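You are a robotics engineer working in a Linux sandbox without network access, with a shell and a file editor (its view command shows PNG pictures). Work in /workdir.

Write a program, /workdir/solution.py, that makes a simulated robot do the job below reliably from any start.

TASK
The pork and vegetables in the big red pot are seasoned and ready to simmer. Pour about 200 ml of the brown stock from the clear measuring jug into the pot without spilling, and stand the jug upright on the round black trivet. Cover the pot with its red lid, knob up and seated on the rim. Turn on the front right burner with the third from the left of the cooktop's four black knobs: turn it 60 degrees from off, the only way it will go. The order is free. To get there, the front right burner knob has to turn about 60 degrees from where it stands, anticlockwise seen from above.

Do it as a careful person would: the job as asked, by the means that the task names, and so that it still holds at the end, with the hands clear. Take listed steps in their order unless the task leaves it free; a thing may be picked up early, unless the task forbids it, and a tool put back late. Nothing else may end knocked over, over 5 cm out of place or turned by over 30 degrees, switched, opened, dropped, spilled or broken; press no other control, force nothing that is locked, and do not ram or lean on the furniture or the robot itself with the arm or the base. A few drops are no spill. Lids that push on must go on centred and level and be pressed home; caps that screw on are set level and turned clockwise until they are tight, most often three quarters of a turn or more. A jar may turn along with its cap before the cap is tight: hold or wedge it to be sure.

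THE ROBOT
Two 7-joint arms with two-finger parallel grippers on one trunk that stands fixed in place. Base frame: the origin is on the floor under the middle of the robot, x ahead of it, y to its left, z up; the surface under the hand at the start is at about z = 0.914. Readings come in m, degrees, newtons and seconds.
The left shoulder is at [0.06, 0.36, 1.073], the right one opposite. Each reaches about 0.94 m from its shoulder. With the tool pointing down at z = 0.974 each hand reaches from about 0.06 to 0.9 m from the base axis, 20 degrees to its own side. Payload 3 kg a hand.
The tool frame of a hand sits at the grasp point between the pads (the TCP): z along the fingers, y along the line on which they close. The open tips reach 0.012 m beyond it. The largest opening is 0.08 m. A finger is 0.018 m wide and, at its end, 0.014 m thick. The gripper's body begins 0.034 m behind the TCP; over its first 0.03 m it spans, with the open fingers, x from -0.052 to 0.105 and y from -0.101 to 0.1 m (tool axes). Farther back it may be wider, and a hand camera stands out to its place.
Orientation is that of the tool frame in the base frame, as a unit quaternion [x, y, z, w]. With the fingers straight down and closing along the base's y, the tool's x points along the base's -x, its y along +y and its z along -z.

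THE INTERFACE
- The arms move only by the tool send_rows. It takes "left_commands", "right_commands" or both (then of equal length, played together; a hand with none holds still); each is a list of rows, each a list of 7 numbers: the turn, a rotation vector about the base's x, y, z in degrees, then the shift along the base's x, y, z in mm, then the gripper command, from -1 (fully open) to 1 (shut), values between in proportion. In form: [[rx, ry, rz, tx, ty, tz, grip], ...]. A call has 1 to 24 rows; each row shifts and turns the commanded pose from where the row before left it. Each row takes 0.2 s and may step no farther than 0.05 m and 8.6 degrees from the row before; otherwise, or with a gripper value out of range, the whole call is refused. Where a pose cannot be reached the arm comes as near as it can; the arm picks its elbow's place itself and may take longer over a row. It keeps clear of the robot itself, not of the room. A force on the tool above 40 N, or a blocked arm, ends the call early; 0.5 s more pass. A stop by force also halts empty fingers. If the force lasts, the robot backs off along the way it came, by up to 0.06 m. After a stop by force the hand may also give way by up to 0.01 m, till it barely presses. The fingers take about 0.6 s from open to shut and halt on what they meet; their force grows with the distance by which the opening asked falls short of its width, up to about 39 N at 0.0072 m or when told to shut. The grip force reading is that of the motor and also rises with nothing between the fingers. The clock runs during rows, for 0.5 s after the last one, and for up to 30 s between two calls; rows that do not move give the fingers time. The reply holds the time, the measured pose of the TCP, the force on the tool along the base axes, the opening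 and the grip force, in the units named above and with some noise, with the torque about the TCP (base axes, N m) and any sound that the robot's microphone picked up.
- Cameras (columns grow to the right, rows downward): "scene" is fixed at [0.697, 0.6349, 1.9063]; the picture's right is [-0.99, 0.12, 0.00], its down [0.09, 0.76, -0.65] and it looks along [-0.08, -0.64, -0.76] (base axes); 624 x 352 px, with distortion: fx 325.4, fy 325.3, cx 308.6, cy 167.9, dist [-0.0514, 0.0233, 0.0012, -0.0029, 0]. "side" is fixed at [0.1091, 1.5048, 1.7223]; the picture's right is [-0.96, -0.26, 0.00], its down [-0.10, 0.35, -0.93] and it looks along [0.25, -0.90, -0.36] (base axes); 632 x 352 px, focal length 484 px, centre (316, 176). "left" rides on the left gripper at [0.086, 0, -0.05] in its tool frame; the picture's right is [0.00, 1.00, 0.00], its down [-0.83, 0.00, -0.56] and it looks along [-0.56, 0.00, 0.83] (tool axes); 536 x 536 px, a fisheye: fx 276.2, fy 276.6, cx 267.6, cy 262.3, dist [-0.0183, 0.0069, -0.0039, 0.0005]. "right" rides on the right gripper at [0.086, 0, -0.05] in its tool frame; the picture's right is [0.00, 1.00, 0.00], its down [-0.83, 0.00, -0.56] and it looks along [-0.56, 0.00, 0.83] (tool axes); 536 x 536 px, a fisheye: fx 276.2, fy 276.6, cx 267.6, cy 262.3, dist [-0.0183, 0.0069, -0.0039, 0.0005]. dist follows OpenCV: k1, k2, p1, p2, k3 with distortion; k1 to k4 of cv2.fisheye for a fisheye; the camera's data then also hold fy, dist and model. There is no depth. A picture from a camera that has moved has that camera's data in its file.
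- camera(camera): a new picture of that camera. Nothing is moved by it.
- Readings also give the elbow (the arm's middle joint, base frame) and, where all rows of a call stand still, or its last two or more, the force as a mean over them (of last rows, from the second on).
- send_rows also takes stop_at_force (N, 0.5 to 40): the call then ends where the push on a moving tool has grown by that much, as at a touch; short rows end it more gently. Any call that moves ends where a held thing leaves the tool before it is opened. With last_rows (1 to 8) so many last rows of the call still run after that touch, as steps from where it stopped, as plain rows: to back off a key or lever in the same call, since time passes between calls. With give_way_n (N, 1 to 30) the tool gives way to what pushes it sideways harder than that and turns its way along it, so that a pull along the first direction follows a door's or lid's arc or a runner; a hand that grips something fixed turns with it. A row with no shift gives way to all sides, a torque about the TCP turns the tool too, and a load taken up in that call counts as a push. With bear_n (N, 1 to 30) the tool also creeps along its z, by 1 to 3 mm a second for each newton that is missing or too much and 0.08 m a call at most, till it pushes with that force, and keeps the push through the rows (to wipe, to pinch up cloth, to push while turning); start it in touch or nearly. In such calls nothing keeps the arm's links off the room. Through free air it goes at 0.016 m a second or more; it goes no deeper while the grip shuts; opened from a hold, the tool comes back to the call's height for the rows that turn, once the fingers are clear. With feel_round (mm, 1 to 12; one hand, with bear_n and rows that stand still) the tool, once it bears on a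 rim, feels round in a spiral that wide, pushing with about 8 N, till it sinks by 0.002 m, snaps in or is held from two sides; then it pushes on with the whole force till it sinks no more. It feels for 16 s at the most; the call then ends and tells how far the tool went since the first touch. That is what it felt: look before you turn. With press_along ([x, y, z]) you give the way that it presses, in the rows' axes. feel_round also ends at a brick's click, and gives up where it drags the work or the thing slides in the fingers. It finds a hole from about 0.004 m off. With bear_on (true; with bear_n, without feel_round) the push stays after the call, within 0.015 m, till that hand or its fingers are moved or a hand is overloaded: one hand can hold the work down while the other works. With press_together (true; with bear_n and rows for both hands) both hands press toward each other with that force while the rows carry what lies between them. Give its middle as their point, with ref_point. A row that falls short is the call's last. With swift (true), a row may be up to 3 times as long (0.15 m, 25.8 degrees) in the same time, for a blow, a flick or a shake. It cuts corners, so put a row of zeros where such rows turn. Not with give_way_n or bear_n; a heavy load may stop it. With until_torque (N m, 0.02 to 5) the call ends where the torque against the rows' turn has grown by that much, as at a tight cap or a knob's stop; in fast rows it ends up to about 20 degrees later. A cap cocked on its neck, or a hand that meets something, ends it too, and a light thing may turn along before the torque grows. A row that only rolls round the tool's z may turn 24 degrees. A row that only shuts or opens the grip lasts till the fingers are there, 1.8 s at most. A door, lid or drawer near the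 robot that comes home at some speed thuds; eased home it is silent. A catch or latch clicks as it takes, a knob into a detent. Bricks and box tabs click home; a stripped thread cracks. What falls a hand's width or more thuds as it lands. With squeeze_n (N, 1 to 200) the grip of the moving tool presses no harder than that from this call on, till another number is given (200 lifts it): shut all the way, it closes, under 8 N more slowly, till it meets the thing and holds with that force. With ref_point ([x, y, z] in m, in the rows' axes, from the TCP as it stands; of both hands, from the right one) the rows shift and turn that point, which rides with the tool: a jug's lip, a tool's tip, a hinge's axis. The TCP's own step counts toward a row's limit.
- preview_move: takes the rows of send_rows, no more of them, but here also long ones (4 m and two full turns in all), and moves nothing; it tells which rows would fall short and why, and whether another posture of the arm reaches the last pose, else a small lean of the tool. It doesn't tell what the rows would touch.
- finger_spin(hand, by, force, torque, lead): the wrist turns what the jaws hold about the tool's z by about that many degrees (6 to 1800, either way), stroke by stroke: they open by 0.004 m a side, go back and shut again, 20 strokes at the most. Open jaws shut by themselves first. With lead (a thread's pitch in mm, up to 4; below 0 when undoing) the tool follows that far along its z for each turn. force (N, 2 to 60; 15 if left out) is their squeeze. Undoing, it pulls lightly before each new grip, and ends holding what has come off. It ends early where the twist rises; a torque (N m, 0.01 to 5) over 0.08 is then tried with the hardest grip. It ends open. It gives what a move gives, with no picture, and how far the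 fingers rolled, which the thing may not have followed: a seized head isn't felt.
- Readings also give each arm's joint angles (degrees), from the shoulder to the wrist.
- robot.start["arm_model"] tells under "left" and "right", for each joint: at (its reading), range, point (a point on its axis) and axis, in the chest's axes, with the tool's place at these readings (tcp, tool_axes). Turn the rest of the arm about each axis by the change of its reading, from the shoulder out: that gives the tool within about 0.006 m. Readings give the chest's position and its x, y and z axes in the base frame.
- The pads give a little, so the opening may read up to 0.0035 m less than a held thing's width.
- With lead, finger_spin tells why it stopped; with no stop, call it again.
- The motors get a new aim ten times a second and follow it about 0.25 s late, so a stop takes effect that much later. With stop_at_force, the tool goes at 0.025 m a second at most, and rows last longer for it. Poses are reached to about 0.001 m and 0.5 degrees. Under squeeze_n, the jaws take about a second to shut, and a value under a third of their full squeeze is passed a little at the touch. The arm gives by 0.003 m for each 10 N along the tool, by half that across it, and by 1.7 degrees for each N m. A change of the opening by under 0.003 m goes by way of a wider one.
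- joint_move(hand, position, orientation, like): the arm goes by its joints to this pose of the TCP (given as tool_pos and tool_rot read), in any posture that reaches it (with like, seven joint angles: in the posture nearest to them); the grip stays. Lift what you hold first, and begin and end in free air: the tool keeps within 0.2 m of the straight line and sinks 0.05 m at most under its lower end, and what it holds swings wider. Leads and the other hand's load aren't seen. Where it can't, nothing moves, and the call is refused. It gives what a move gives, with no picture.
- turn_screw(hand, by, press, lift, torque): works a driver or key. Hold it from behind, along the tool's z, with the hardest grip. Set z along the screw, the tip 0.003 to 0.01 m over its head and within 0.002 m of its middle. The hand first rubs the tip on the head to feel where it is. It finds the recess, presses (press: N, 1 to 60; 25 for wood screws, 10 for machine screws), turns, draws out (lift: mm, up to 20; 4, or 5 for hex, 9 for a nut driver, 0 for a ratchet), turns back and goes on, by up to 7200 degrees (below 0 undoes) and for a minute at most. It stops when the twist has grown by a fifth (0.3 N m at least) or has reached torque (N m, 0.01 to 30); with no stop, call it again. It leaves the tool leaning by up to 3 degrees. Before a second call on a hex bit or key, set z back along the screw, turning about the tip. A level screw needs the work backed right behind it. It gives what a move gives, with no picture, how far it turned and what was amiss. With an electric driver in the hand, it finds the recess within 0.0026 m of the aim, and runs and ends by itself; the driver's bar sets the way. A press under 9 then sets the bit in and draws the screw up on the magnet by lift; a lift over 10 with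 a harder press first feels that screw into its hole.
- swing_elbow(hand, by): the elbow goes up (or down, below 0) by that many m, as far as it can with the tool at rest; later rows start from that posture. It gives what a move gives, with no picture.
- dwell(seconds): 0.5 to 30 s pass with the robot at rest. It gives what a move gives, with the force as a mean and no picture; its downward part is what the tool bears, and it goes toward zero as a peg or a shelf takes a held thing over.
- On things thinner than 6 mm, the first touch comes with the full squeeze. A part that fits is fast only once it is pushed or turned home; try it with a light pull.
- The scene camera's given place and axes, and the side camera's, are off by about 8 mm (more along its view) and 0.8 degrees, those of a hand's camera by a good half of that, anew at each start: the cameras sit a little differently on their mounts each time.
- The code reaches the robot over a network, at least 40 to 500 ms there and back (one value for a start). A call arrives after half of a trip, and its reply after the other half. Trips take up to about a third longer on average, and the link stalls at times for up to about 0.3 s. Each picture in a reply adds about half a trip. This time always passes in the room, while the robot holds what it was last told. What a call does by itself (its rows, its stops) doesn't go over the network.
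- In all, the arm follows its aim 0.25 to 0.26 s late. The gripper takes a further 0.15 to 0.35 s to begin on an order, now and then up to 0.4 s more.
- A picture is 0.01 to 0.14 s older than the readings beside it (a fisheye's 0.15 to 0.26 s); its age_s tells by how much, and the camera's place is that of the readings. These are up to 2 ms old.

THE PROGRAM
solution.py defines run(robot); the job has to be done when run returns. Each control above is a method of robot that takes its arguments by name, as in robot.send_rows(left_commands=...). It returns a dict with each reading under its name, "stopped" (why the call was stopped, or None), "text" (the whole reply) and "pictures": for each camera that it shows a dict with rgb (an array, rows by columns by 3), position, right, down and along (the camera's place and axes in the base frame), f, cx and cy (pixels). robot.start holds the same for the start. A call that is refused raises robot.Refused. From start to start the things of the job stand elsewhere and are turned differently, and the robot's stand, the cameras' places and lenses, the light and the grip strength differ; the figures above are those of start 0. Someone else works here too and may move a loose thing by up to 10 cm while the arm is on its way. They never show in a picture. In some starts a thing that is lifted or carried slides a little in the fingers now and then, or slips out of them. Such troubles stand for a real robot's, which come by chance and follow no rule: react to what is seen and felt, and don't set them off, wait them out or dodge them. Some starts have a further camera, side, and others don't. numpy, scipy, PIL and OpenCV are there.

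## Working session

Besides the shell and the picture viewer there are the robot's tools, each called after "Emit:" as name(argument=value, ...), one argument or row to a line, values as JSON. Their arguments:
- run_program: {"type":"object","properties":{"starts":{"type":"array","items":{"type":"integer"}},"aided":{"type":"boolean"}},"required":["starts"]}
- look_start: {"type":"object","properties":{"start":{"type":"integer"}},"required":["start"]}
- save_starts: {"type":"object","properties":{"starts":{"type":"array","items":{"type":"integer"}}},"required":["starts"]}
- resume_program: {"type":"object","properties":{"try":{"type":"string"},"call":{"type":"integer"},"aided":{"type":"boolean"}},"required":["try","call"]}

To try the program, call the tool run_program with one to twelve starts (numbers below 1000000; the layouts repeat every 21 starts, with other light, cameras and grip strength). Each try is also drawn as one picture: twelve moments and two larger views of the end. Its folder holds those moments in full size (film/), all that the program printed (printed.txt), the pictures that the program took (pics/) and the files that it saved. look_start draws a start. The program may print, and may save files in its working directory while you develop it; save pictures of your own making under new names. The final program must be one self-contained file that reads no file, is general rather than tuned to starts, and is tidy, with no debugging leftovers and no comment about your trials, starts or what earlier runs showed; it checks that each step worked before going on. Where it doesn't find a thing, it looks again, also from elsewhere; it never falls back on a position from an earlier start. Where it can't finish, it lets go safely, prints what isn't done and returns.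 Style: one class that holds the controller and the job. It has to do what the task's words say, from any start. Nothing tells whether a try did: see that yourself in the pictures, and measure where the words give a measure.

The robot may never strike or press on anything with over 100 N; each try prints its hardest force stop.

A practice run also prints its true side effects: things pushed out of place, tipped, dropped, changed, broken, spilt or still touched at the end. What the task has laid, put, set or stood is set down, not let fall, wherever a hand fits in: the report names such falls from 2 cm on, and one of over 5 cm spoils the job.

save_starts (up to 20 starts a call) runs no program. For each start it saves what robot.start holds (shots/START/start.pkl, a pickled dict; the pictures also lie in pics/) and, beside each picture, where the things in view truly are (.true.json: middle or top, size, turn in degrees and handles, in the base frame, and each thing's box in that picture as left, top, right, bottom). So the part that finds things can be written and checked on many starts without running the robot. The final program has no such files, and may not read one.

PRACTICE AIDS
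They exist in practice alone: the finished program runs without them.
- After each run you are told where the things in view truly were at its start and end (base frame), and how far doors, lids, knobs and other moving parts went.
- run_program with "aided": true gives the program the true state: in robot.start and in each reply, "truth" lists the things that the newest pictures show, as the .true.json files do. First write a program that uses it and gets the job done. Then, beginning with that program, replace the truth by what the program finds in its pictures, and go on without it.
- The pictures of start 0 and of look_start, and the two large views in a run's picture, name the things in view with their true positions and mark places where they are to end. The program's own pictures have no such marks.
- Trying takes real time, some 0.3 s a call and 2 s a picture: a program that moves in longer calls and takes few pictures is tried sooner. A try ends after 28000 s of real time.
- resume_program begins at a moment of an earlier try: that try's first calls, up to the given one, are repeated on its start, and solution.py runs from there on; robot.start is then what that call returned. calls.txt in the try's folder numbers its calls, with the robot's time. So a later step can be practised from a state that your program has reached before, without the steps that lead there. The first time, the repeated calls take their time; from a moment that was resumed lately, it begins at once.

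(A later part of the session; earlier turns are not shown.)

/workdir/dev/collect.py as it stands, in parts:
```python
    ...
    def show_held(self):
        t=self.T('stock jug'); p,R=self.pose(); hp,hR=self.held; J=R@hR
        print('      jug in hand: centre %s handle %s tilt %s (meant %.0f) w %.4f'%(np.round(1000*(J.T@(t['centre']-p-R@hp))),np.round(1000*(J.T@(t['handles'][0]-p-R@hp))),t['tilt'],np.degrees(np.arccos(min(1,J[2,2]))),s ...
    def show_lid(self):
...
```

Emit:
run_program(
  starts=[7,27,40,43],
  aided=true,
)

```text
start 7: the program ran to its end; ended at 169 s after 116 calls; force stops 0; side effects: none; picture: runs/012_start7/film.png
truly, at the start (base frame, m): stock jug middle [0.416, -0.1, 0.986], turned 68.0 degrees; cast iron pot middle [0.85, -0.4, 0.999], turned -97.0 degrees; trivet middle [0.472, 0.199, 0.923], turned 83.0 degrees; pot lid middle [0.49, -0.371, 0.948], turned -90.0 degrees; red pot rim top [0.85, -0.4, 1.054], turned -90.0 degrees; front right burner knob middle [0.669, -0.278, 0.925], turned to 0.0 degrees (shut 0.0, open 150.0); front left burner knob middle [0.669, 0.007, 0.925], turned to 0.0 degrees (shut 0.0, open 150.0); saucepan lid middle [0.815, -0.014, 1.059], turned 45.0 degrees; rear left burner knob middle [0.669, 0.107, 0.925], turned to 0.0 degrees (shut 0.0, open 150.0); coarse salt cap middle [0.685, 0.24, 0.989], turned -78.0 degrees
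truly, at the end (base frame, m): stock jug middle [0.453, 0.192, 1.004], turned -166.0 degrees; cast iron pot middle [0.85, -0.4, 0.999], turned -97.0 degrees; trivet middle [0.472, 0.199, 0.923], turned 83.0 degrees; pot lid middle [0.85, -0.402, 1.084], turned -48.0 degrees; red pot rim top [0.85, -0.4, 1.054], turned -90.0 degrees; front right burner knob middle [0.669, -0.278, 0.925], turned to 60.1 degrees (shut 0.0, open 150.0); rear right burner knob middle [0.669, -0.378, 0.925], turned to 0.0 degrees (shut 0.0, open 150.0); front left burner knob middle [0.669, 0.007, 0.925], turned to 0.0 degrees (shut 0.0, open 150.0); saucepan lid middle [0.815, -0.014, 1.059], turned 45.0 degrees; wooden spatula middle [0.789, -0.202, 0.923], turned 3.0 degrees
truly, parts that move: front right burner knob turns from 0 (shut) to 150 (open) degrees: 0 at the start, 0 to 60.1 on the way, 60.1 at the end; front left burner knob turns from 0 (shut) to 150 (open) degrees: 0 at the start, 0 to 0 on the way, 0 at the end; rear left burner knob turns from 0 (shut) to 150 (open) degrees: 0 at the start, 0 to 0 on the way, 0 at the end; rear right burner knob turns from 0 (shut) to 150 (open) degrees: 0 at the start, 0 to 0 on the way, 0 at the end; oven mode dial turns from 0 (shut) to 270 (open) degrees: 0 at the start, 0 to 0 on the way, 0 at the end; oven temperature dial turns from 0 (shut) to 260 (open) degrees: 0 at the start, 0 to 0 on the way, 0 at the end; pepper mill crank turns from 0 (shut) to 360 (open) degrees: 0 at the start, 0 to 0 on the way, 0 at the end; top drawer slides from 0 (shut) to 475 (open) mm: 0 at the start, 0 to 0 on the way, 0 at the end
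  1   26   -9   96  -49    6 -123] m38 elb -0.365  stopped in row 8 (right hand): the force on the tool changed by as much as was asked; the commanded pose now lies on the row's line, as far along as the tool got 
      lid in hand [0.4 0.3 0.6] [  0.4   0.3 -28.4] 0 [1.05, 1.118] w 0.0538
133.8  608 send [ 0.8501 -0.4016  1.1112] F [0.3, -0.7, -0.8] w 0.0797 q [   0   26   -8   96  -48    6 -124] m39 elb -0.370   
135.6  610 send [ 0.7864 -0.3855  1.1571] F [0.0, 0.0, -0.2] w 0.0797 q [   3   12   -9  108  -52    8 -122] m40 elb -0.364   
      snap M3
   lid [0.85, -0.402, 1.084] [1.05, 1.118] [ 0.85  -0.4    1.054]
137.6  615 send [ 0.7865 -0.3854  1.157 ] F [0.6, 1.4, 0.0] w 0.0349 q [   3   12   -9  108  -52    8 -122] m40 elb -0.364   
139.0  618 join [ 0.6763 -0.2719  1.1512] F [0.6, 0.7, -0.2] w 0.0349 q [   7   -5    0  127  -39   17 -132] m46 elb -0.355   
140.1  619 join [ 0.5671 -0.1581  1.1449] F [0.6, -0.5, 0.0] w 0.0349 q [  18  -16    5  137  -25   29 -138] m37 elb -0.358   
      snap N0
145.7  628 join [ 0.609  -0.1878  1.1648] F [0.2, 0.1, -0.9] w 0.0349 q [  8   2  10 102  -1  76  63] m56 elb -0.334   
147.0  631 join [ 0.6834 -0.2928  1.0547] F [0.3, 0.4, 0.5] w 0.0349 q [-1 21  5 91 10 78 45] m73 elb -0.358   
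      snap N1
148.4  635 join [ 0.6715 -0.2811  1.022 ] F [0.5, 0.0, 0.1] w 0.0349 q [  4  14   4 107  -1  59  53] m65 elb -0.344   
149.5  636 join [ 0.66   -0.269   0.9899] F [0.0, 0.1, -0.2] w 0.0349 q [ 14  12  -3 119 -18  43  68] m50 elb -0.333   
      snap N2
152.5  643 send [ 0.6685 -0.2778  0.9398] F [-0.1, -0.1, 0.7] w 0.0349 q [ 16  17  -7 119 -18  36  68] m50 elb -0.321   
155.1  648 send [ 0.6688 -0.2777  0.9396] F [3.0, -0.6, 0.2] w 0.01 q [ 16  17  -7 119 -18  36  68] m50 elb -0.323   
159.8  658 send [ 0.6687 -0.2781  0.9397] F [-0.3, -0.4, -3.2] w 0.01 q [ -3  16  11 124  -2  26  -7] m50 elb -0.355   
162.3  662 send [ 0.669  -0.278   0.9402] F [-0.1, 0.6, 0.6] w 0.0351 q [ -3  16  11 124  -2  26  -7] m50 elb -0.355   
163.6  664 send [ 0.6566 -0.2817  0.9888] F [-0.2, -0.2, 0.2] w 0.0351 q [ -4   9  11 125   1  32  -9] m49 elb -0.352   
      snap N3
165.1  668 send [ 0.6247 -0.2497  1.0489] F [-0.2, 0.1, -0.3] w 0.0351 q [ -2   0  13 127   2  39  -6] m46 elb -0.342   
167.1  671 join [ 0.6833 -0.2928  1.0543] F [0.4, 0.7, -0.3] w 0.0351 q [ 2 21  1 92 11 78 45] m74 elb -0.351   
      snap N4
169.0  676 join [ 0.4989 -0.1999  1.25  ] F [0.4, 0.0, 0.1] w 0.0351 q [ 10 -16   9 110   2  86  38] m64 elb -0.350

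start 27: the program ran to its end; ended at 174 s after 114 calls; force stops 0; side effects: none; picture: runs/012_start27/film.png
truly, at the start (base frame, m): stock jug middle [0.437, -0.045, 0.986], turned -11.0 degrees; cast iron pot middle [0.85, -0.35, 0.999], turned -98.0 degrees; trivet middle [0.495, 0.334, 0.923], turned 99.0 degrees; pot lid middle [0.49, -0.321, 0.948], turned -90.0 degrees; red pot rim top [0.85, -0.35, 1.054], turned -90.0 degrees; front right burner knob middle [0.669, -0.228, 0.925], turned to 0.0 degrees (shut 0.0, open 150.0); coarse salt cap middle [0.685, 0.29, 0.989], turned -78.0 degrees; front left burner knob middle [0.669, 0.057, 0.925], turned to 0.0 degrees (shut 0.0, open 150.0); rear left burner knob middle [0.669, 0.157, 0.925], turned to 0.0 degrees (shut 0.0, open 150.0); saucepan lid middle [0.815, 0.036, 1.059], turned 45.0 degrees
truly, at the end (base frame, m): stock jug middle [0.472, 0.32, 1.004], turned -152.0 degrees; cast iron pot middle [0.85, -0.35, 0.999], turned -98.0 degrees; trivet middle [0.495, 0.334, 0.923], turned 99.0 degrees; pot lid middle [0.851, -0.35, 1.084], turned -54.0 degrees; red pot rim top [0.85, -0.35, 1.054], turned -90.0 degrees; front right burner knob middle [0.669, -0.228, 0.925], turned to 60.1 degrees (shut 0.0, open 150.0); rear right burner knob middle [0.669, -0.328, 0.925], turned to 0.0 degrees (shut 0.0, open 150.0); wooden spatula middle [0.789, -0.152, 0.923], turned 3.0 degrees; saucepan lid middle [0.815, 0.036, 1.059], turned 45.0 degrees; front left burner knob middle [0.669, 0.057, 0.925], turned to 0.0 degrees (shut 0.0, open 150.0)
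truly, parts that move: front right burner knob turns from 0 (shut) to 150 (open) degrees: 0 at the start, 0 to 60.1 on the way, 60.1 at the end; front left burner knob turns from 0 (shut) to 150 (open) degrees: 0 at the start, 0 to 0 on the way, 0 at the end; rear left burner knob turns from 0 (shut) to 150 (open) degrees: 0 at the start, 0 to 0 on the way, 0 at the end; rear right burner knob turns from 0 (shut) to 150 (open) degrees: 0 at the start, 0 to 0 on the way, 0 at the end; oven mode dial turns from 0 (shut) to 270 (open) degrees: 0 at the start, 0 to 0 on the way, 0 at the end; oven temperature dial turns from 0 (shut) to 260 (open) degrees: 0 at the start, 0 to 0 on the way, 0 at the end; pepper mill crank turns from 0 (shut) to 360 (open) degrees: 0 at the start, 0 to 0 on the way, 0 at the end
 [   3   26   -6   95  -49    7 -124] m40 elb -0.359  stopped in row 7 (right hand): the force on the tool changed by as much as was asked; the commanded pose now lies on the row's line, as far along as the tool got 
      lid in hand [-0.4  0.  -6. ] [ -0.4   0.  -35. ] 0 [1.05, 1.118] w 0.0537
140.7  650 send [ 0.8508 -0.3484  1.1189] F [-0.1, 0.0, -0.4] w 0.0797 q [   3   26   -6   95  -49    7 -124] m40 elb -0.359   
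142.4  654 send [ 0.7861 -0.3366  1.1655] F [0.8, 0.2, 0.3] w 0.0797 q [   5   12   -6  108  -52    9 -122] m42 elb -0.356   
      snap M3
   lid [0.851, -0.35, 1.084] [1.05, 1.118] [ 0.85  -0.35   1.054]
144.6  659 send [ 0.7863 -0.3366  1.1653] F [1.2, -0.1, 0.1] w 0.0353 q [   5   12   -6  108  -52    9 -122] m42 elb -0.356   
145.9  662 join [ 0.6761 -0.2219  1.1543] F [0.6, 0.6, 0.4] w 0.0353 q [  10   -3    2  125  -41   20 -128] m49 elb -0.344   
147.0  664 join [ 0.5671 -0.108   1.1449] F [0.5, 0.0, 0.7] w 0.0353 q [  24  -12    4  132  -29   32 -131] m42 elb -0.349   
      snap N0
152.7  675 join [ 0.6089 -0.1379  1.1647] F [0.7, 0.2, -0.3] w 0.0353 q [25  5 -4 98  0 77 67] m52 elb -0.316   
154.0  677 join [ 0.6831 -0.242   1.0546] F [-0.1, -0.4, 1.0] w 0.0353 q [13 22 -7 90 15 78 47] m72 elb -0.326   
      snap N1
155.4  681 join [ 0.6715 -0.2302  1.0225] F [0.2, -0.1, 0.4] w 0.0353 q [ 20  16  -9 105   3  59  55] m64 elb -0.319   
156.7  683 join [ 0.6598 -0.2189  0.9897] F [-0.4, 0.3, -0.5] w 0.0353 q [ 27  14 -11 116 -15  44  71] m48 elb -0.306   
      snap N2
159.8  689 send [ 0.6695 -0.2278  0.9403] F [0.1, -0.7, -0.6] w 0.0353 q [ 25  19 -12 116 -15  39  71] m48 elb -0.300   
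162.0  694 send [ 0.6692 -0.2282  0.9412] F [-1.4, -0.8, 0.9] w 0.0101 q [ 25  19 -12 116 -15  38  71] m48 elb -0.298   
165.8  704 send [ 0.6692 -0.2281  0.9412] F [0.9, 1.1, 1.6] w 0.0101 q [  6  17   6 122  -1  26  -2] m52 elb -0.335   
167.4  707 send [ 0.6692 -0.2282  0.9412] F [-0.2, -0.3, -0.1] w 0.035 q [  6  17   6 122  -1  26  -2] m51 elb -0.335   
168.8  709 send [ 0.6566 -0.2323  0.9892] F [0.8, 0.0, -0.3] w 0.035 q [  6  10   6 123   0  32  -3] m50 elb -0.337   
      snap N3
170.3  714 send [ 0.6263 -0.2028  1.0485] F [-0.9, -0.6, 0.1] w 0.035 q [  8   2   8 125   0  38   1] m49 elb -0.338   
172.3  718 join [ 0.6835 -0.2426  1.0547] F [-0.4, 0.5, 0.0] w 0.035 q [ 6 22  2 90 11 78 49] m69 elb -0.338   
      snap N4
174.3  724 join [ 0.4992 -0.2005  1.2496] F [0.3, -0.2, 0.5] w 0.035 q [ 11 -16   7 110   2  86  38] m63 elb -0.353

start 40: the program ran to its end; ended at 222 s after 116 calls; force stops 0; side effects: none; picture: runs/012_start40/film.png
truly, at the start (base frame, m): stock jug middle [0.543, -0.162, 0.986], turned -158.0 degrees; cast iron pot middle [0.95, -0.45, 0.999], turned -98.0 degrees; trivet middle [0.58, 0.108, 0.923], turned 150.0 degrees; pot lid middle [0.59, -0.421, 0.948], turned -90.0 degrees; red pot rim top [0.95, -0.45, 1.054], turned -90.0 degrees; front right burner knob middle [0.769, -0.328, 0.925], turned to 0.0 degrees (shut 0.0, open 150.0)
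truly, at the end (base frame, m): stock jug middle [0.563, 0.137, 1.004], turned 120.0 degrees; cast iron pot middle [0.95, -0.45, 0.999], turned -98.0 degrees; trivet middle [0.58, 0.108, 0.923], turned 150.0 degrees; pot lid middle [0.949, -0.449, 1.084], turned -46.0 degrees; red pot rim top [0.95, -0.45, 1.054], turned -90.0 degrees; front right burner knob middle [0.769, -0.328, 0.925], turned to 60.1 degrees (shut 0.0, open 150.0); front left burner knob middle [0.769, -0.043, 0.925], turned to 0.0 degrees (shut 0.0, open 150.0)
truly, parts that move: front right burner knob turns from 0 (shut) to 150 (open) degrees: 0 at the start, 0 to 60.1 on the way, 60.1 at the end; rear right burner knob turns from 0 (shut) to 150 (open) degrees: 0 at the start, 0 to 0 on the way, 0 at the end; front left burner knob turns from 0 (shut) to 150 (open) degrees: 0 at the start, 0 to 0 on the way, 0 at the end; rear left burner knob turns from 0 (shut) to 150 (open) degrees: 0 at the start, 0 to 0 on the way, 0 at the end; oven mode dial turns from 0 (shut) to 270 (open) degrees: 0 at the start, 0 to 0 on the way, 0 at the end; oven temperature dial turns from 0 (shut) to 260 (open) degrees: 0 at the start, 0 to 0 on the way, 0 at the end; pepper mill crank turns from 0 (shut) to 360 (open) degrees: 0 at the start, 0 to 0 on the way, 0 at the end; top drawer slides from 0 (shut) to 475 (open) mm: 0 at the start, 0 to 0 on the way, 0 at the end
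0.9] [  1.7  -0.1 -28.1] 0 [1.05, 1.118] w 0.0533
173.6  736 send [ 0.9472 -0.4482  1.1103] F [0.5, -1.1, 0.0] w 0.0801 q [  -4   47   -4   64  -27   16 -144] m49 elb -0.384   
175.7  739 send [ 0.8846 -0.4281  1.1517] F [0.5, 0.5, 0.3] w 0.0801 q [   0   30   -8   85  -32   13 -138] m45 elb -0.370   
      snap M3
   lid [0.949, -0.449, 1.084] [1.05, 1.118] [ 0.95  -0.45   1.054]
178.7  744 send [ 0.8847 -0.4281  1.1516] F [-0.2, 0.3, -0.1] w 0.0353 q [   0   30   -8   85  -32   13 -138] m45 elb -0.370   
181.0  748 join [ 0.6673 -0.2082  1.1445] F [0.0, -0.5, -0.2] w 0.0353 q [  12   -3    3  123  -18   26 -152] m50 elb -0.344   
      snap N0
185.4  756 join [ 0.6884 -0.2236  1.155 ] F [0.0, 0.6, 0.4] w 0.0353 q [ 12   5   2 104  -9  55 -46] m69 elb -0.334   
188.8  762 join [ 0.7092 -0.2379  1.1649] F [-0.3, -0.8, -1.1] w 0.0353 q [ 26  20 -19  79   6  82  52] m67 elb -0.302   
190.8  765 join [ 0.7836 -0.3427  1.0545] F [0.7, -1.3, -1.0] w 0.0353 q [  6  47 -16  50  21  96  39] m44 elb -0.353   
      snap N1
193.7  772 join [ 0.7718 -0.3303  1.0221] F [-0.4, -0.1, -0.6] w 0.0353 q [ 15  33 -16  80  10  68  42] m66 elb -0.323   
195.4  774 join [ 0.7596 -0.3192  0.9895] F [0.4, 0.4, -0.4] w 0.0353 q [ 22  28 -19  97  -4  47  53] m65 elb -0.300   
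      snap N2
199.4  783 send [ 0.7699 -0.3276  0.9407] F [0.1, -0.1, -0.2] w 0.0353 q [ 20  33 -18  97  -2  42  52] m66 elb -0.301   
202.0  787 send [ 0.7694 -0.3287  0.9407] F [-1.1, -2.4, 0.4] w 0.01 q [ 20  33 -18  97  -3  42  52] m66 elb -0.301   
206.3  797 send [ 0.7696 -0.3282  0.9407] F [-0.2, -1.5, 0.3] w 0.01 q [  0  30   3 101   3  35 -16] m68 elb -0.358   
208.5  802 send [ 0.7696 -0.3282  0.9408] F [-0.5, 0.7, -0.5] w 0.0348 q [  0  30   3 101   3  35 -16] m68 elb -0.358   
210.2  805 send [ 0.7572 -0.332   0.9888] F [0.0, 0.5, 0.5] w 0.0348 q [ -1  24   3 103   3  39 -16] m71 elb -0.360   
      snap N3
212.7  810 send [ 0.7264 -0.3015  1.0499] F [1.4, 0.0, -0.2] w 0.0348 q [  1  15   4 106   2  44 -12] m67 elb -0.352   
214.6  813 join [ 0.7549 -0.322   1.0523] F [0.3, 0.1, -0.1] w 0.0348 q [ 5 26 -4 85 11 67 16] m72 elb -0.348   
216.7  815 join [ 0.7836 -0.3427  1.0548] F [-0.5, -0.2, 0.6] w 0.0348 q [  5  47 -12  50  18  96  40] m43 elb -0.354   
      snap N4
219.9  822 join [ 0.6417 -0.2716  1.1526] F [0.0, 0.0, 0.2] w 0.0348 q [11  8 -4 95  6 82 38] m79 elb -0.341   
221.7  825 join [ 0.4998 -0.1999  1.2501] F [-1.0, 0.1, -0.6] w 0.0348 q [ 13 -16   6 110   2  86  38] m64 elb -0.359

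start 43: the program ran to its end; ended at 230 s after 113 calls; force stops 0; side effects: none; picture: runs/012_start43/film.png
truly, at the start (base frame, m): stock jug middle [0.461, -0.063, 0.986], turned -62.0 degrees; cast iron pot middle [0.85, -0.35, 0.999], turned -97.0 degrees; trivet middle [0.468, 0.365, 0.923], turned -92.0 degrees; pot lid middle [0.45, -0.341, 0.948], turned 3.0 degrees; red pot rim top [0.85, -0.35, 1.054], turned -90.0 degrees; front right burner knob middle [0.669, -0.228, 0.925], turned to 0.0 degrees (shut 0.0, open 150.0); front left burner knob middle [0.669, 0.057, 0.925], turned to 0.0 degrees (shut 0.0, open 150.0); saucepan lid middle [0.815, 0.036, 1.059], turned 45.0 degrees; rear left burner knob middle [0.669, 0.157, 0.925], turned to 0.0 degrees (shut 0.0, open 150.0); coarse salt cap middle [0.685, 0.29, 0.989], turned -78.0 degrees
truly, at the end (base frame, m): stock jug middle [0.458, 0.357, 1.004], turned -147.0 degrees; cast iron pot middle [0.85, -0.35, 0.999], turned -97.0 degrees; trivet middle [0.468, 0.365, 0.923], turned -92.0 degrees; pot lid middle [0.849, -0.35, 1.084], turned 44.0 degrees; red pot rim top [0.85, -0.35, 1.054], turned -90.0 degrees; front right burner knob middle [0.669, -0.228, 0.925], turned to 60.1 degrees (shut 0.0, open 150.0); rear right burner knob middle [0.669, -0.328, 0.925], turned to 0.0 degrees (shut 0.0, open 150.0); wooden spatula middle [0.789, -0.152, 0.923], turned 3.0 degrees; saucepan lid middle [0.815, 0.036, 1.059], turned 45.0 degrees; front left burner knob middle [0.669, 0.057, 0.925], turned to 0.0 degrees (shut 0.0, open 150.0)
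truly, parts that move: front right burner knob turns from 0 (shut) to 150 (open) degrees: 0 at the start, 0 to 60.2 on the way, 60.1 at the end; front left burner knob turns from 0 (shut) to 150 (open) degrees: 0 at the start, 0 to 0 on the way, 0 at the end; rear left burner knob turns from 0 (shut) to 150 (open) degrees: 0 at the start, 0 to 0 on the way, 0 at the end; rear right burner knob turns from 0 (shut) to 150 (open) degrees: 0 at the start, 0 to 0 on the way, 0 at the end; oven mode dial turns from 0 (shut) to 270 (open) degrees: 0 at the start, 0 to 0 on the way, 0 at the end; oven temperature dial turns from 0 (shut) to 260 (open) degrees: 0 at the start, 0 to 0 on the way, 0 at the end; pepper mill crank turns from 0 (shut) to 360 (open) degrees: 0 at the start, 0 to 0 on the way, 0 at the end; top drawer slides from 0 (shut) to 475 (open) mm: 0 at the start, 0 to 0 on the way, 0 at the end
 0.0538 q [   2   26   -5   95  -51    7 -122] m40 elb -0.363  stopped in row 8 (right hand): the force on the tool changed by as much as was asked; the commanded pose now lies on the row's line, as far along as the tool got 
      lid in hand [-0.7  0.5 -0.1] [ -0.7   0.5 -29.1] 0 [1.05, 1.118] w 0.0538
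184.7  697 send [ 0.8499 -0.3499  1.112 ] F [0.1, 0.3, 0.7] w 0.08 q [   2   26   -6   95  -51    7 -122] m40 elb -0.361   
186.9  700 send [ 0.785  -0.3366  1.1582] F [-0.1, 0.2, 0.1] w 0.08 q [   4   12   -6  108  -54    9 -120] m41 elb -0.358   
      snap M3
   lid [0.849, -0.35, 1.084] [1.05, 1.118] [ 0.85  -0.35   1.054]
190.5  707 send [ 0.7851 -0.3363  1.1583] F [0.2, -0.4, -0.3] w 0.035 q [   4   12   -6  108  -54    8 -120] m41 elb -0.358   
192.3  709 join [ 0.6765 -0.2217  1.1513] F [0.6, -0.7, 0.3] w 0.035 q [   9   -3    3  125  -42   19 -127] m49 elb -0.347   
193.8  711 join [ 0.5673 -0.1085  1.1444] F [-0.1, -0.1, -0.1] w 0.035 q [  24  -12    4  132  -29   32 -131] m42 elb -0.350   
      snap N0
200.6  722 join [ 0.6091 -0.1378  1.1647] F [0.5, 0.2, 1.3] w 0.035 q [26  5 -4 98  0 76 67] m52 elb -0.317   
202.3  726 join [ 0.6833 -0.243   1.0545] F [-0.1, -0.1, 0.4] w 0.035 q [14 22 -8 90 15 78 47] m72 elb -0.324   
      snap N1
204.9  730 join [ 0.6721 -0.231   1.0217] F [0.8, -1.0, 0.5] w 0.035 q [ 21  16 -10 105   3  59  55] m64 elb -0.311   
206.5  733 join [ 0.6601 -0.2189  0.9894] F [0.3, -0.1, 1.3] w 0.035 q [ 28  14 -12 116 -15  44  71] m48 elb -0.304   
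      snap N2
210.7  739 send [ 0.6687 -0.2279  0.9409] F [-0.3, -0.1, -0.2] w 0.035 q [ 26  19 -12 116 -14  38  70] m48 elb -0.297   
213.3  743 send [ 0.6688 -0.2279  0.941 ] F [0.2, 0.3, 0.7] w 0.0099 q [ 26  19 -12 116 -14  38  70] m48 elb -0.297   
217.6  751 send [ 0.6688 -0.2279  0.9411] F [0.7, 0.7, -0.2] w 0.0099 q [  8  17   5 122  -1  26  -2] m52 elb -0.332   
219.8  754 send [ 0.6688 -0.2279  0.9411] F [-0.2, 0.0, -0.1] w 0.035 q [  8  17   5 122  -1  26  -2] m52 elb -0.332   
221.8  757 send [ 0.6562 -0.2307  0.989 ] F [0.1, 0.0, 0.1] w 0.035 q [  7  10   5 123   0  32  -3] m50 elb -0.339   
      snap N3
224.3  762 send [ 0.6264 -0.2012  1.0489] F [1.0, -0.4, -0.5] w 0.035 q [  9   2   7 125  -1  39   1] m49 elb -0.336   
226.7  765 join [ 0.6835 -0.2422  1.0547] F [-0.2, -0.2, -0.3] w 0.035 q [ 6 21  1 91 12 77 49] m70 elb -0.337   
      snap N4
229.8  772 join [ 0.4996 -0.2003  1.2502] F [-0.6, 0.0, -0.7] w 0.035 q [ 12 -16   6 110   2  86  38] m64 elb -0.352
```

```bash
cd /workdir; for d in runs/01[2-5]*; do echo $d; ls -l --time-style=+%H:%M:%S $d/solution.py $d/snap_01* $d/printed.txt | awk '{print $6}' | tr '\n' ' '; echo; grep -E 'MOVED|FAILED|BAD|spun|weight|landed|jug off|   lid \[|stopped' $d/printed.txt | cut -c1-230; tail -1 $d/printed.txt | cut -c1-100; done
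```

```text
runs/012_start27
22:06:35 21:54:44 21:54:30 
   spun: off [-1.  1.  0.] 0
weight 6.16
 91.8  408 send [0.4667 0.327  1.1089] F [0.3, 0.3, -2.6] w 0.0218 q [  26   42   56   88 -111   65  -77] m52 elb -0.191  stopped in row 5 (right hand): the force on the tool changed by as much as was asked; the commanded pose now
   landed [0.5 1.5 9.6]
 94.1  416 send [0.4434 0.3193 1.0988] F [0.1, -0.2, -3.7] w 0.0218 q [  28   39   53   95 -119   69  -67] m44 elb -0.188  stopped in row 7 (right hand): the force on the tool changed by as much as was asked; the commanded pose no
   jug off [-10.  -7.   0.]
weight 16.66
138.1  612 send [ 0.8504 -0.35    1.119 ] F [-0.6, -1.2, -14.9] w 0.0537 q [   3   26   -6   95  -49    7 -124] m40 elb -0.359  stopped in row 7 (right hand): the force on the tool changed by as much as was asked; the commanded po
   lid [0.851, -0.35, 1.084] [1.05, 1.118] [ 0.85  -0.35   1.054]
174.3  724 join [ 0.4992 -0.2005  1.2496] F [0.3, -0.2, 0.5] w 0.035 q [ 11 -16   7 110   2  86  38]
runs/012_start40
22:08:16 21:54:47 21:54:30 
   spun: off [0. 1. 0.] 1
weight 5.92
106.1  434 send [0.5516 0.1065 1.1149] F [-0.5, -0.3, -2.5] w 0.0219 q [ -11   21   68  115 -104   60  -66] m58 elb -0.307  stopped in row 3 (right hand): the force on the tool changed by as much as was asked; the commanded pose n
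   landed [ 0.3 -0.7 14.5]
108.4  441 send [0.5394 0.1064 1.1111] F [-1.0, -0.3, 1.4] w 0.0219 q [  -9   19   67  118 -109   62  -60] m54 elb -0.304  stopped in row 6 (right hand): the force on the tool changed by as much as was asked; the commanded pose no
   jug off [-10.  16.   0.]
weight 16.51
   lid [0.949, -0.449, 1.084] [1.05, 1.118] [ 0.95  -0.45   1.054]
221.7  825 join [ 0.4998 -0.1999  1.2501] F [-1.0, 0.1, -0.6] w 0.0348 q [ 13 -16   6 110   2  86  3
runs/012_start43
22:07:22 21:54:45 21:54:29 
   spun: off [1. 1. 0.] 0
weight 6.07
120.1  451 send [0.4437 0.3498 1.1061] F [-0.5, 1.2, -4.3] w 0.022 q [  30   37   46   89 -110   47  -77] m53 elb -0.188  stopped in row 5 (right hand): the force on the tool changed by as much as was asked; the commanded pose now
   landed [0.7 0.8 6.8]
123.7  463 send [0.4124 0.3315 1.0838] F [0.3, -0.3, -2.7] w 0.022 q [  34   33   42  100 -131   58  -54] m33 elb -0.188  stopped in row 10 (right hand): the force on the tool changed by as much as was asked; the commanded pose no
   jug off [ 2. -0.  0.]
weight 16.6
181.8  642 send [ 0.8497 -0.3495  1.1131] F [-0.1, 0.4, -15.3] w 0.0538 q [   2   26   -5   95  -51    7 -122] m40 elb -0.363  stopped in row 8 (right hand): the force on the tool changed by as much as was asked; the commanded pos
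   lid [0.849, -0.35, 1.084] [1.05, 1.118] [ 0.85  -0.35   1.054]
229.8  772 join [ 0.4996 -0.2003  1.2502] F [-0.6, 0.0, -0.7] w 0.035 q [ 12 -16   6 110   2  86  38
runs/012_start7
22:05:46 21:54:43 21:54:29 
   spun: off [-0. -1.  0.] 0
weight 5.97
 84.0  391 send [0.446  0.1901 1.1078] F [-0.2, 0.1, -3.4] w 0.0219 q [  -1   21   71  117 -105   60  -65] m57 elb -0.286  stopped in row 5 (right hand): the force on the tool changed by as much as was asked; the commanded pose no
   landed [ 0.5 -1.   7.1]
   jug off [-5. -3.  0.]
weight 16.64
130.9  561 send [ 0.8496 -0.4013  1.1124] F [0.2, -0.1, -11.0] w 0.0538 q [   1   26   -9   96  -49    6 -123] m38 elb -0.365  stopped in row 8 (right hand): the force on the tool changed by as much as was asked; the commanded pos
   lid [0.85, -0.402, 1.084] [1.05, 1.118] [ 0.85  -0.4    1.054]
169.0  676 join [ 0.4989 -0.1999  1.25  ] F [0.4, 0.0, 0.1] w 0.0351 q [ 10 -16   9 110   2  86  38]
```

```bash
cd /workdir && for d in runs/012*; do echo $d; awk '/in hand/{print t, $0} /snap/{printf "[%s] ",$2} /^ *[0-9.]+ +[0-9]+ (send|join|dwel)/{t=$1" "$2}' $d/printed.txt | sed 's/ \+/ /g; s/jug in hand: //; s/lid in hand/lid/' | cut -c1-150; done
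```

```text
runs/012_start27
[A] [B] [C] [D] [J0] [J1] [J2] [J3] [T0] [T1] 38.9 117 centre [-15. 0. 72.] handle [-96. 1. 80.] tilt 0 (meant 0) w 0.0221
42.9 132 centre [-14. 1. 74.] handle [-95. 1. 80.] tilt 0 (meant 0) w 0.0221
[K0] [S0] [S1] [S2] [S3] 60.5 189 centre [-14. 0. 74.] handle [-94. 1. 80.] tilt 32 (meant 33) w 0.0218
63.3 199 centre [-14. 1. 73.] handle [-94. 2. 80.] tilt 32 (meant 33) w 0.0218
[U0] 65.9 210 centre [-15. 0. 73.] handle [-95. 2. 80.] tilt 32 (meant 33) w 0.0218
[P0] 73.1 248 centre [-15. 1. 73.] handle [-96. 1. 79.] tilt 38 (meant 38) w 0.0218
[P1] 76.1 294 centre [-15. 1. 73.] handle [-95. 2. 79.] tilt 44 (meant 44) w 0.0218
78.7 348 centre [-14. 1. 73.] handle [-96. 1. 80.] tilt 35 (meant 36) w 0.0218
[V0] 85.4 376 centre [-17. 1. 70.] handle [-97. 2. 80.] tilt 30 (meant 28) w 0.0218
[V1] 88.5 392 centre [-23. 1. 64.] handle [-103. 1. 81.] tilt 30 (meant 22) w 0.0218
91.8 408 centre [-24. 1. 63.] handle [-103. 2. 81.] tilt 30 (meant 22) w 0.0218
94.1 416 centre [-24. 0. 63.] handle [-102. 1. 81.] tilt 21 (meant 13) w 0.0218
[V2] [V3] [Q0] [L0] [L1] [L2] 123.5 526 lid [ 0.2 0.8 -0.6] [ 0.2 0.8 -29.6] 0 [0.932, 1.002] w 0.0538
125.9 532 lid [ 0. 0.7 -0.5] [ 0. 0.7 -29.5] 1 [1.101, 1.172] w 0.0538
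[M0] 129.4 539 lid [-0.1 0.3 -6.1] [ -0.1 0.3 -35.1] 0 [1.104, 1.173] w 0.0537
[M1] 132.7 548 lid [-0.9 0.2 -6.1] [ -0.9 0.2 -35.1] 0 [1.072, 1.142] w 0.0537
[M2] 135.0 557 lid [-0.5 -0.1 -6.7] [ -0.5 -0.1 -35.7] 0 [1.055, 1.126] w 0.0537
136.2 562 lid [-0.4 0.1 -5.9] [ -0.4 0.1 -34.9] 0 [1.055, 1.126] w 0.0537
138.1 612 lid [-0.4 0. -6. ] [ -0.4 0. -35. ] 0 [1.05, 1.118] w 0.0537
[M3] [N0] [N1] [N2] [N3] [N4] 
runs/012_start40
[A] [B] [C] [D] [J0] [J1] [J2] [J3] [T0] [T1] 43.9 116 centre [-15. 0. 72.] handle [-95. -0. 80.] tilt 0 (meant 0) w 0.0221
46.2 123 centre [-14. -0. 73.] handle [-94. 0. 80.] tilt 0 (meant 0) w 0.0221
[K0] [S0] [S1] [S2] [S3] 72.3 194 centre [-13. -0. 75.] handle [-93. -1. 80.] tilt 32 (meant 34) w 0.0220
75.9 207 centre [-13. -1. 74.] handle [-93. -0. 80.] tilt 32 (meant 33) w 0.0219
[U0] 79.5 222 centre [-13. -1. 74.] handle [-93. 0. 79.] tilt 32 (meant 33) w 0.0219
[P0] 84.7 244 centre [-14. -1. 74.] handle [-94. 0. 80.] tilt 37 (meant 38) w 0.0219
[P1] 88.8 297 centre [-13. -0. 73.] handle [-94. -1. 80.] tilt 43 (meant 44) w 0.0219
92.1 355 centre [-13. -0. 73.] handle [-94. -1. 79.] tilt 35 (meant 36) w 0.0219
[V0] 97.9 379 centre [-15. -1. 72.] handle [-96. -0. 80.] tilt 29 (meant 28) w 0.0219
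[V1] 102.0 410 centre [-26. -1. 58.] handle [-103. -0. 82.] tilt 34 (meant 22) w 0.0219
106.1 434 centre [-27. -0. 57.] handle [-103. -0. 81.] tilt 34 (meant 22) w 0.0219
108.4 441 centre [-28. -1. 57.] handle [-105. -0. 82.] tilt 30 (meant 17) w 0.0219
[V2] [V3] [Q0] [L0] [L1] [L2] 148.5 562 lid [ 0.5 -0.9 1.3] [ 0.5 -0.9 -27.7] 0 [0.934, 1.002] w 0.0535
151.2 568 lid [ 1.2 -1.4 0.8] [ 1.2 -1.4 -28.2] 0 [1.104, 1.173] w 0.0535
[M0] 158.2 582 lid [ 1.9 -0.9 0.2] [ 1.9 -0.9 -28.8] 0 [1.111, 1.18] w 0.0535
[M1] 161.6 592 lid [ 1.5 -0.9 1. ] [ 1.5 -0.9 -28. ] 0 [1.078, 1.148] w 0.0533
[M2] 165.6 605 lid [ 1.2 -0.7 0.9] [ 2.2 -0.7 -28.1] 0 [1.065, 1.136] w 0.0533
167.5 611 lid [ 1.4 -0.5 1. ] [ 1.4 -0.5 -28. ] 0 [1.065, 1.136] w 0.0533
170.1 658 lid [ 1.7 -0.1 0.9] [ 1.7 -0.1 -28.1] 0 [1.05, 1.118] w 0.0533
[M3] [N0] [N1] [N2] [N3] [N4] 
runs/012_start43
[A] [B] [C] [D] [J0] [J1] [J2] [J3] [T0] [T1] 48.1 125 centre [-15. -0. 72.] handle [-95. 0. 80.] tilt 0 (meant 0) w 0.0220
52.2 140 centre [-14. 0. 72.] handle [-95. -0. 80.] tilt 0 (meant 0) w 0.0220
[K0] [S0] [S1] [S2] [S3] 79.8 213 centre [-14. -1. 73.] handle [-95. -1. 79.] tilt 32 (meant 33) w 0.0220
83.4 226 centre [-15. -1. 73.] handle [-95. -1. 79.] tilt 33 (meant 33) w 0.0217
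[U0] 87.0 241 centre [-14. -0. 73.] handle [-95. -1. 80.] tilt 32 (meant 33) w 0.0217
[P0] 95.0 287 centre [-15. -2. 73.] handle [-95. -1. 79.] tilt 38 (meant 38) w 0.0217
[P1] 99.1 338 centre [-14. -1. 73.] handle [-95. -1. 80.] tilt 43 (meant 44) w 0.0217
102.5 385 centre [-14. -0. 73.] handle [-95. -1. 79.] tilt 35 (meant 35) w 0.0217
[V0] 110.9 416 centre [-15. -1. 71.] handle [-95. -1. 80.] tilt 28 (meant 28) w 0.0220
[V1] 115.3 432 centre [-19. -1. 66.] handle [-99. -1. 80.] tilt 27 (meant 22) w 0.0220
120.1 451 centre [-20. -1. 66.] handle [-100. -1. 80.] tilt 27 (meant 22) w 0.0220
123.7 463 centre [-20. -1. 66.] handle [-100. -1. 80.] tilt 12 (meant 7) w 0.0220
[V2] [V3] [Q0] [L0] [L1] [L2] 162.1 547 lid [-0.6 -0.2 -0.4] [ 0.4 -0.2 -29.4] 1 [0.933, 1.004] w 0.0538
165.0 552 lid [-0.2 0.1 -0.2] [ -0.2 0.1 -29.2] 1 [1.102, 1.174] w 0.0538
[M0] 169.1 561 lid [ 0. 0.4 -0.3] [ 0. 0.4 -29.3] 1 [1.108, 1.18] w 0.0538
[M1] 173.4 572 lid [0. 0.5 0.3] [ 0. 0.5 -28.7] 1 [1.077, 1.15] w 0.0538
[M2] 176.8 580 lid [-0.7 -0.4 -0.5] [ 0.3 -0.4 -29.5] 1 [1.06, 1.132] w 0.0538
179.1 587 lid [-0.7 -0.4 -0.6] [ 0.3 -0.4 -29.6] 1 [1.06, 1.133] w 0.0538
181.8 642 lid [-0.7 0.5 -0.1] [ -0.7 0.5 -29.1] 0 [1.05, 1.118] w 0.0538
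[M3] [N0] [N1] [N2] [N3] [N4] 
runs/012_start7
[A] [B] [C] [D] [J0] [J1] [J2] [J3] [T0] [T1] 34.9 103 centre [-14. -1. 73.] handle [-94. 0. 80.] tilt 0 (meant 0) w 0.0218
37.3 111 centre [-14. 0. 73.] handle [-95. -0. 80.] tilt 0 (meant 0) w 0.0218
[K0] [S0] [S1] [S2] [S3] 54.1 164 centre [-14. -1. 74.] handle [-94. -2. 80.] tilt 31 (meant 33) w 0.0219
56.9 175 centre [-14. -2. 74.] handle [-95. -2. 79.] tilt 32 (meant 33) w 0.0219
[U0] 59.3 187 centre [-14. -2. 74.] handle [-94. -2. 79.] tilt 32 (meant 33) w 0.0219
[P0] 65.3 226 centre [-14. -1. 74.] handle [-95. -2. 79.] tilt 37 (meant 38) w 0.0219
[P1] 68.2 266 centre [-14. -1. 74.] handle [-94. -2. 80.] tilt 43 (meant 44) w 0.0219
70.6 324 centre [-14. -1. 73.] handle [-95. -1. 79.] tilt 34 (meant 35) w 0.0219
[V0] 77.7 362 centre [-14. -2. 73.] handle [-94. -2. 80.] tilt 27 (meant 28) w 0.0219
[V1] 80.9 376 centre [-20. -2. 66.] handle [-100. -2. 80.] tilt 27 (meant 22) w 0.0219
84.0 391 centre [-21. -2. 65.] handle [-100. -2. 81.] tilt 28 (meant 22) w 0.0219
88.0 408 centre [-19. -1. 68.] handle [-98. -2. 80.] tilt 3 (meant 1) w 0.0219
[V2] [V3] [Q0] [L0] [L1] [L2] 116.1 475 lid [-0.2 0.5 0.3] [ -0.2 -0.5 -28.7] 0 [0.934, 1.003] w 0.0538
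118.5 479 lid [ 0.2 -0.1 0.4] [ 0.2 -0.1 -28.6] 0 [1.103, 1.173] w 0.0538
[M0] 122.1 487 lid [-0.4 -0.3 0.7] [ 0.6 -0.3 -28.3] 1 [1.11, 1.181] w 0.0538
[M1] 125.3 495 lid [-0.4 0.4 0.3] [ 0.6 0.4 -28.7] 1 [1.077, 1.149] w 0.0538
[M2] 127.6 501 lid [0.2 0.2 0.2] [ 0.2 0.2 -28.8] 1 [1.061, 1.133] w 0.0538
128.6 505 lid [0.3 0.2 0.5] [ 0.3 0.2 -28.5] 1 [1.062, 1.134] w 0.0538
130.9 561 lid [0.4 0.3 0.6] [ 0.4 0.3 -28.4] 0 [1.05, 1.118] w 0.0538
[M3] [N0] [N1] [N2] [N3] [N4] 
```

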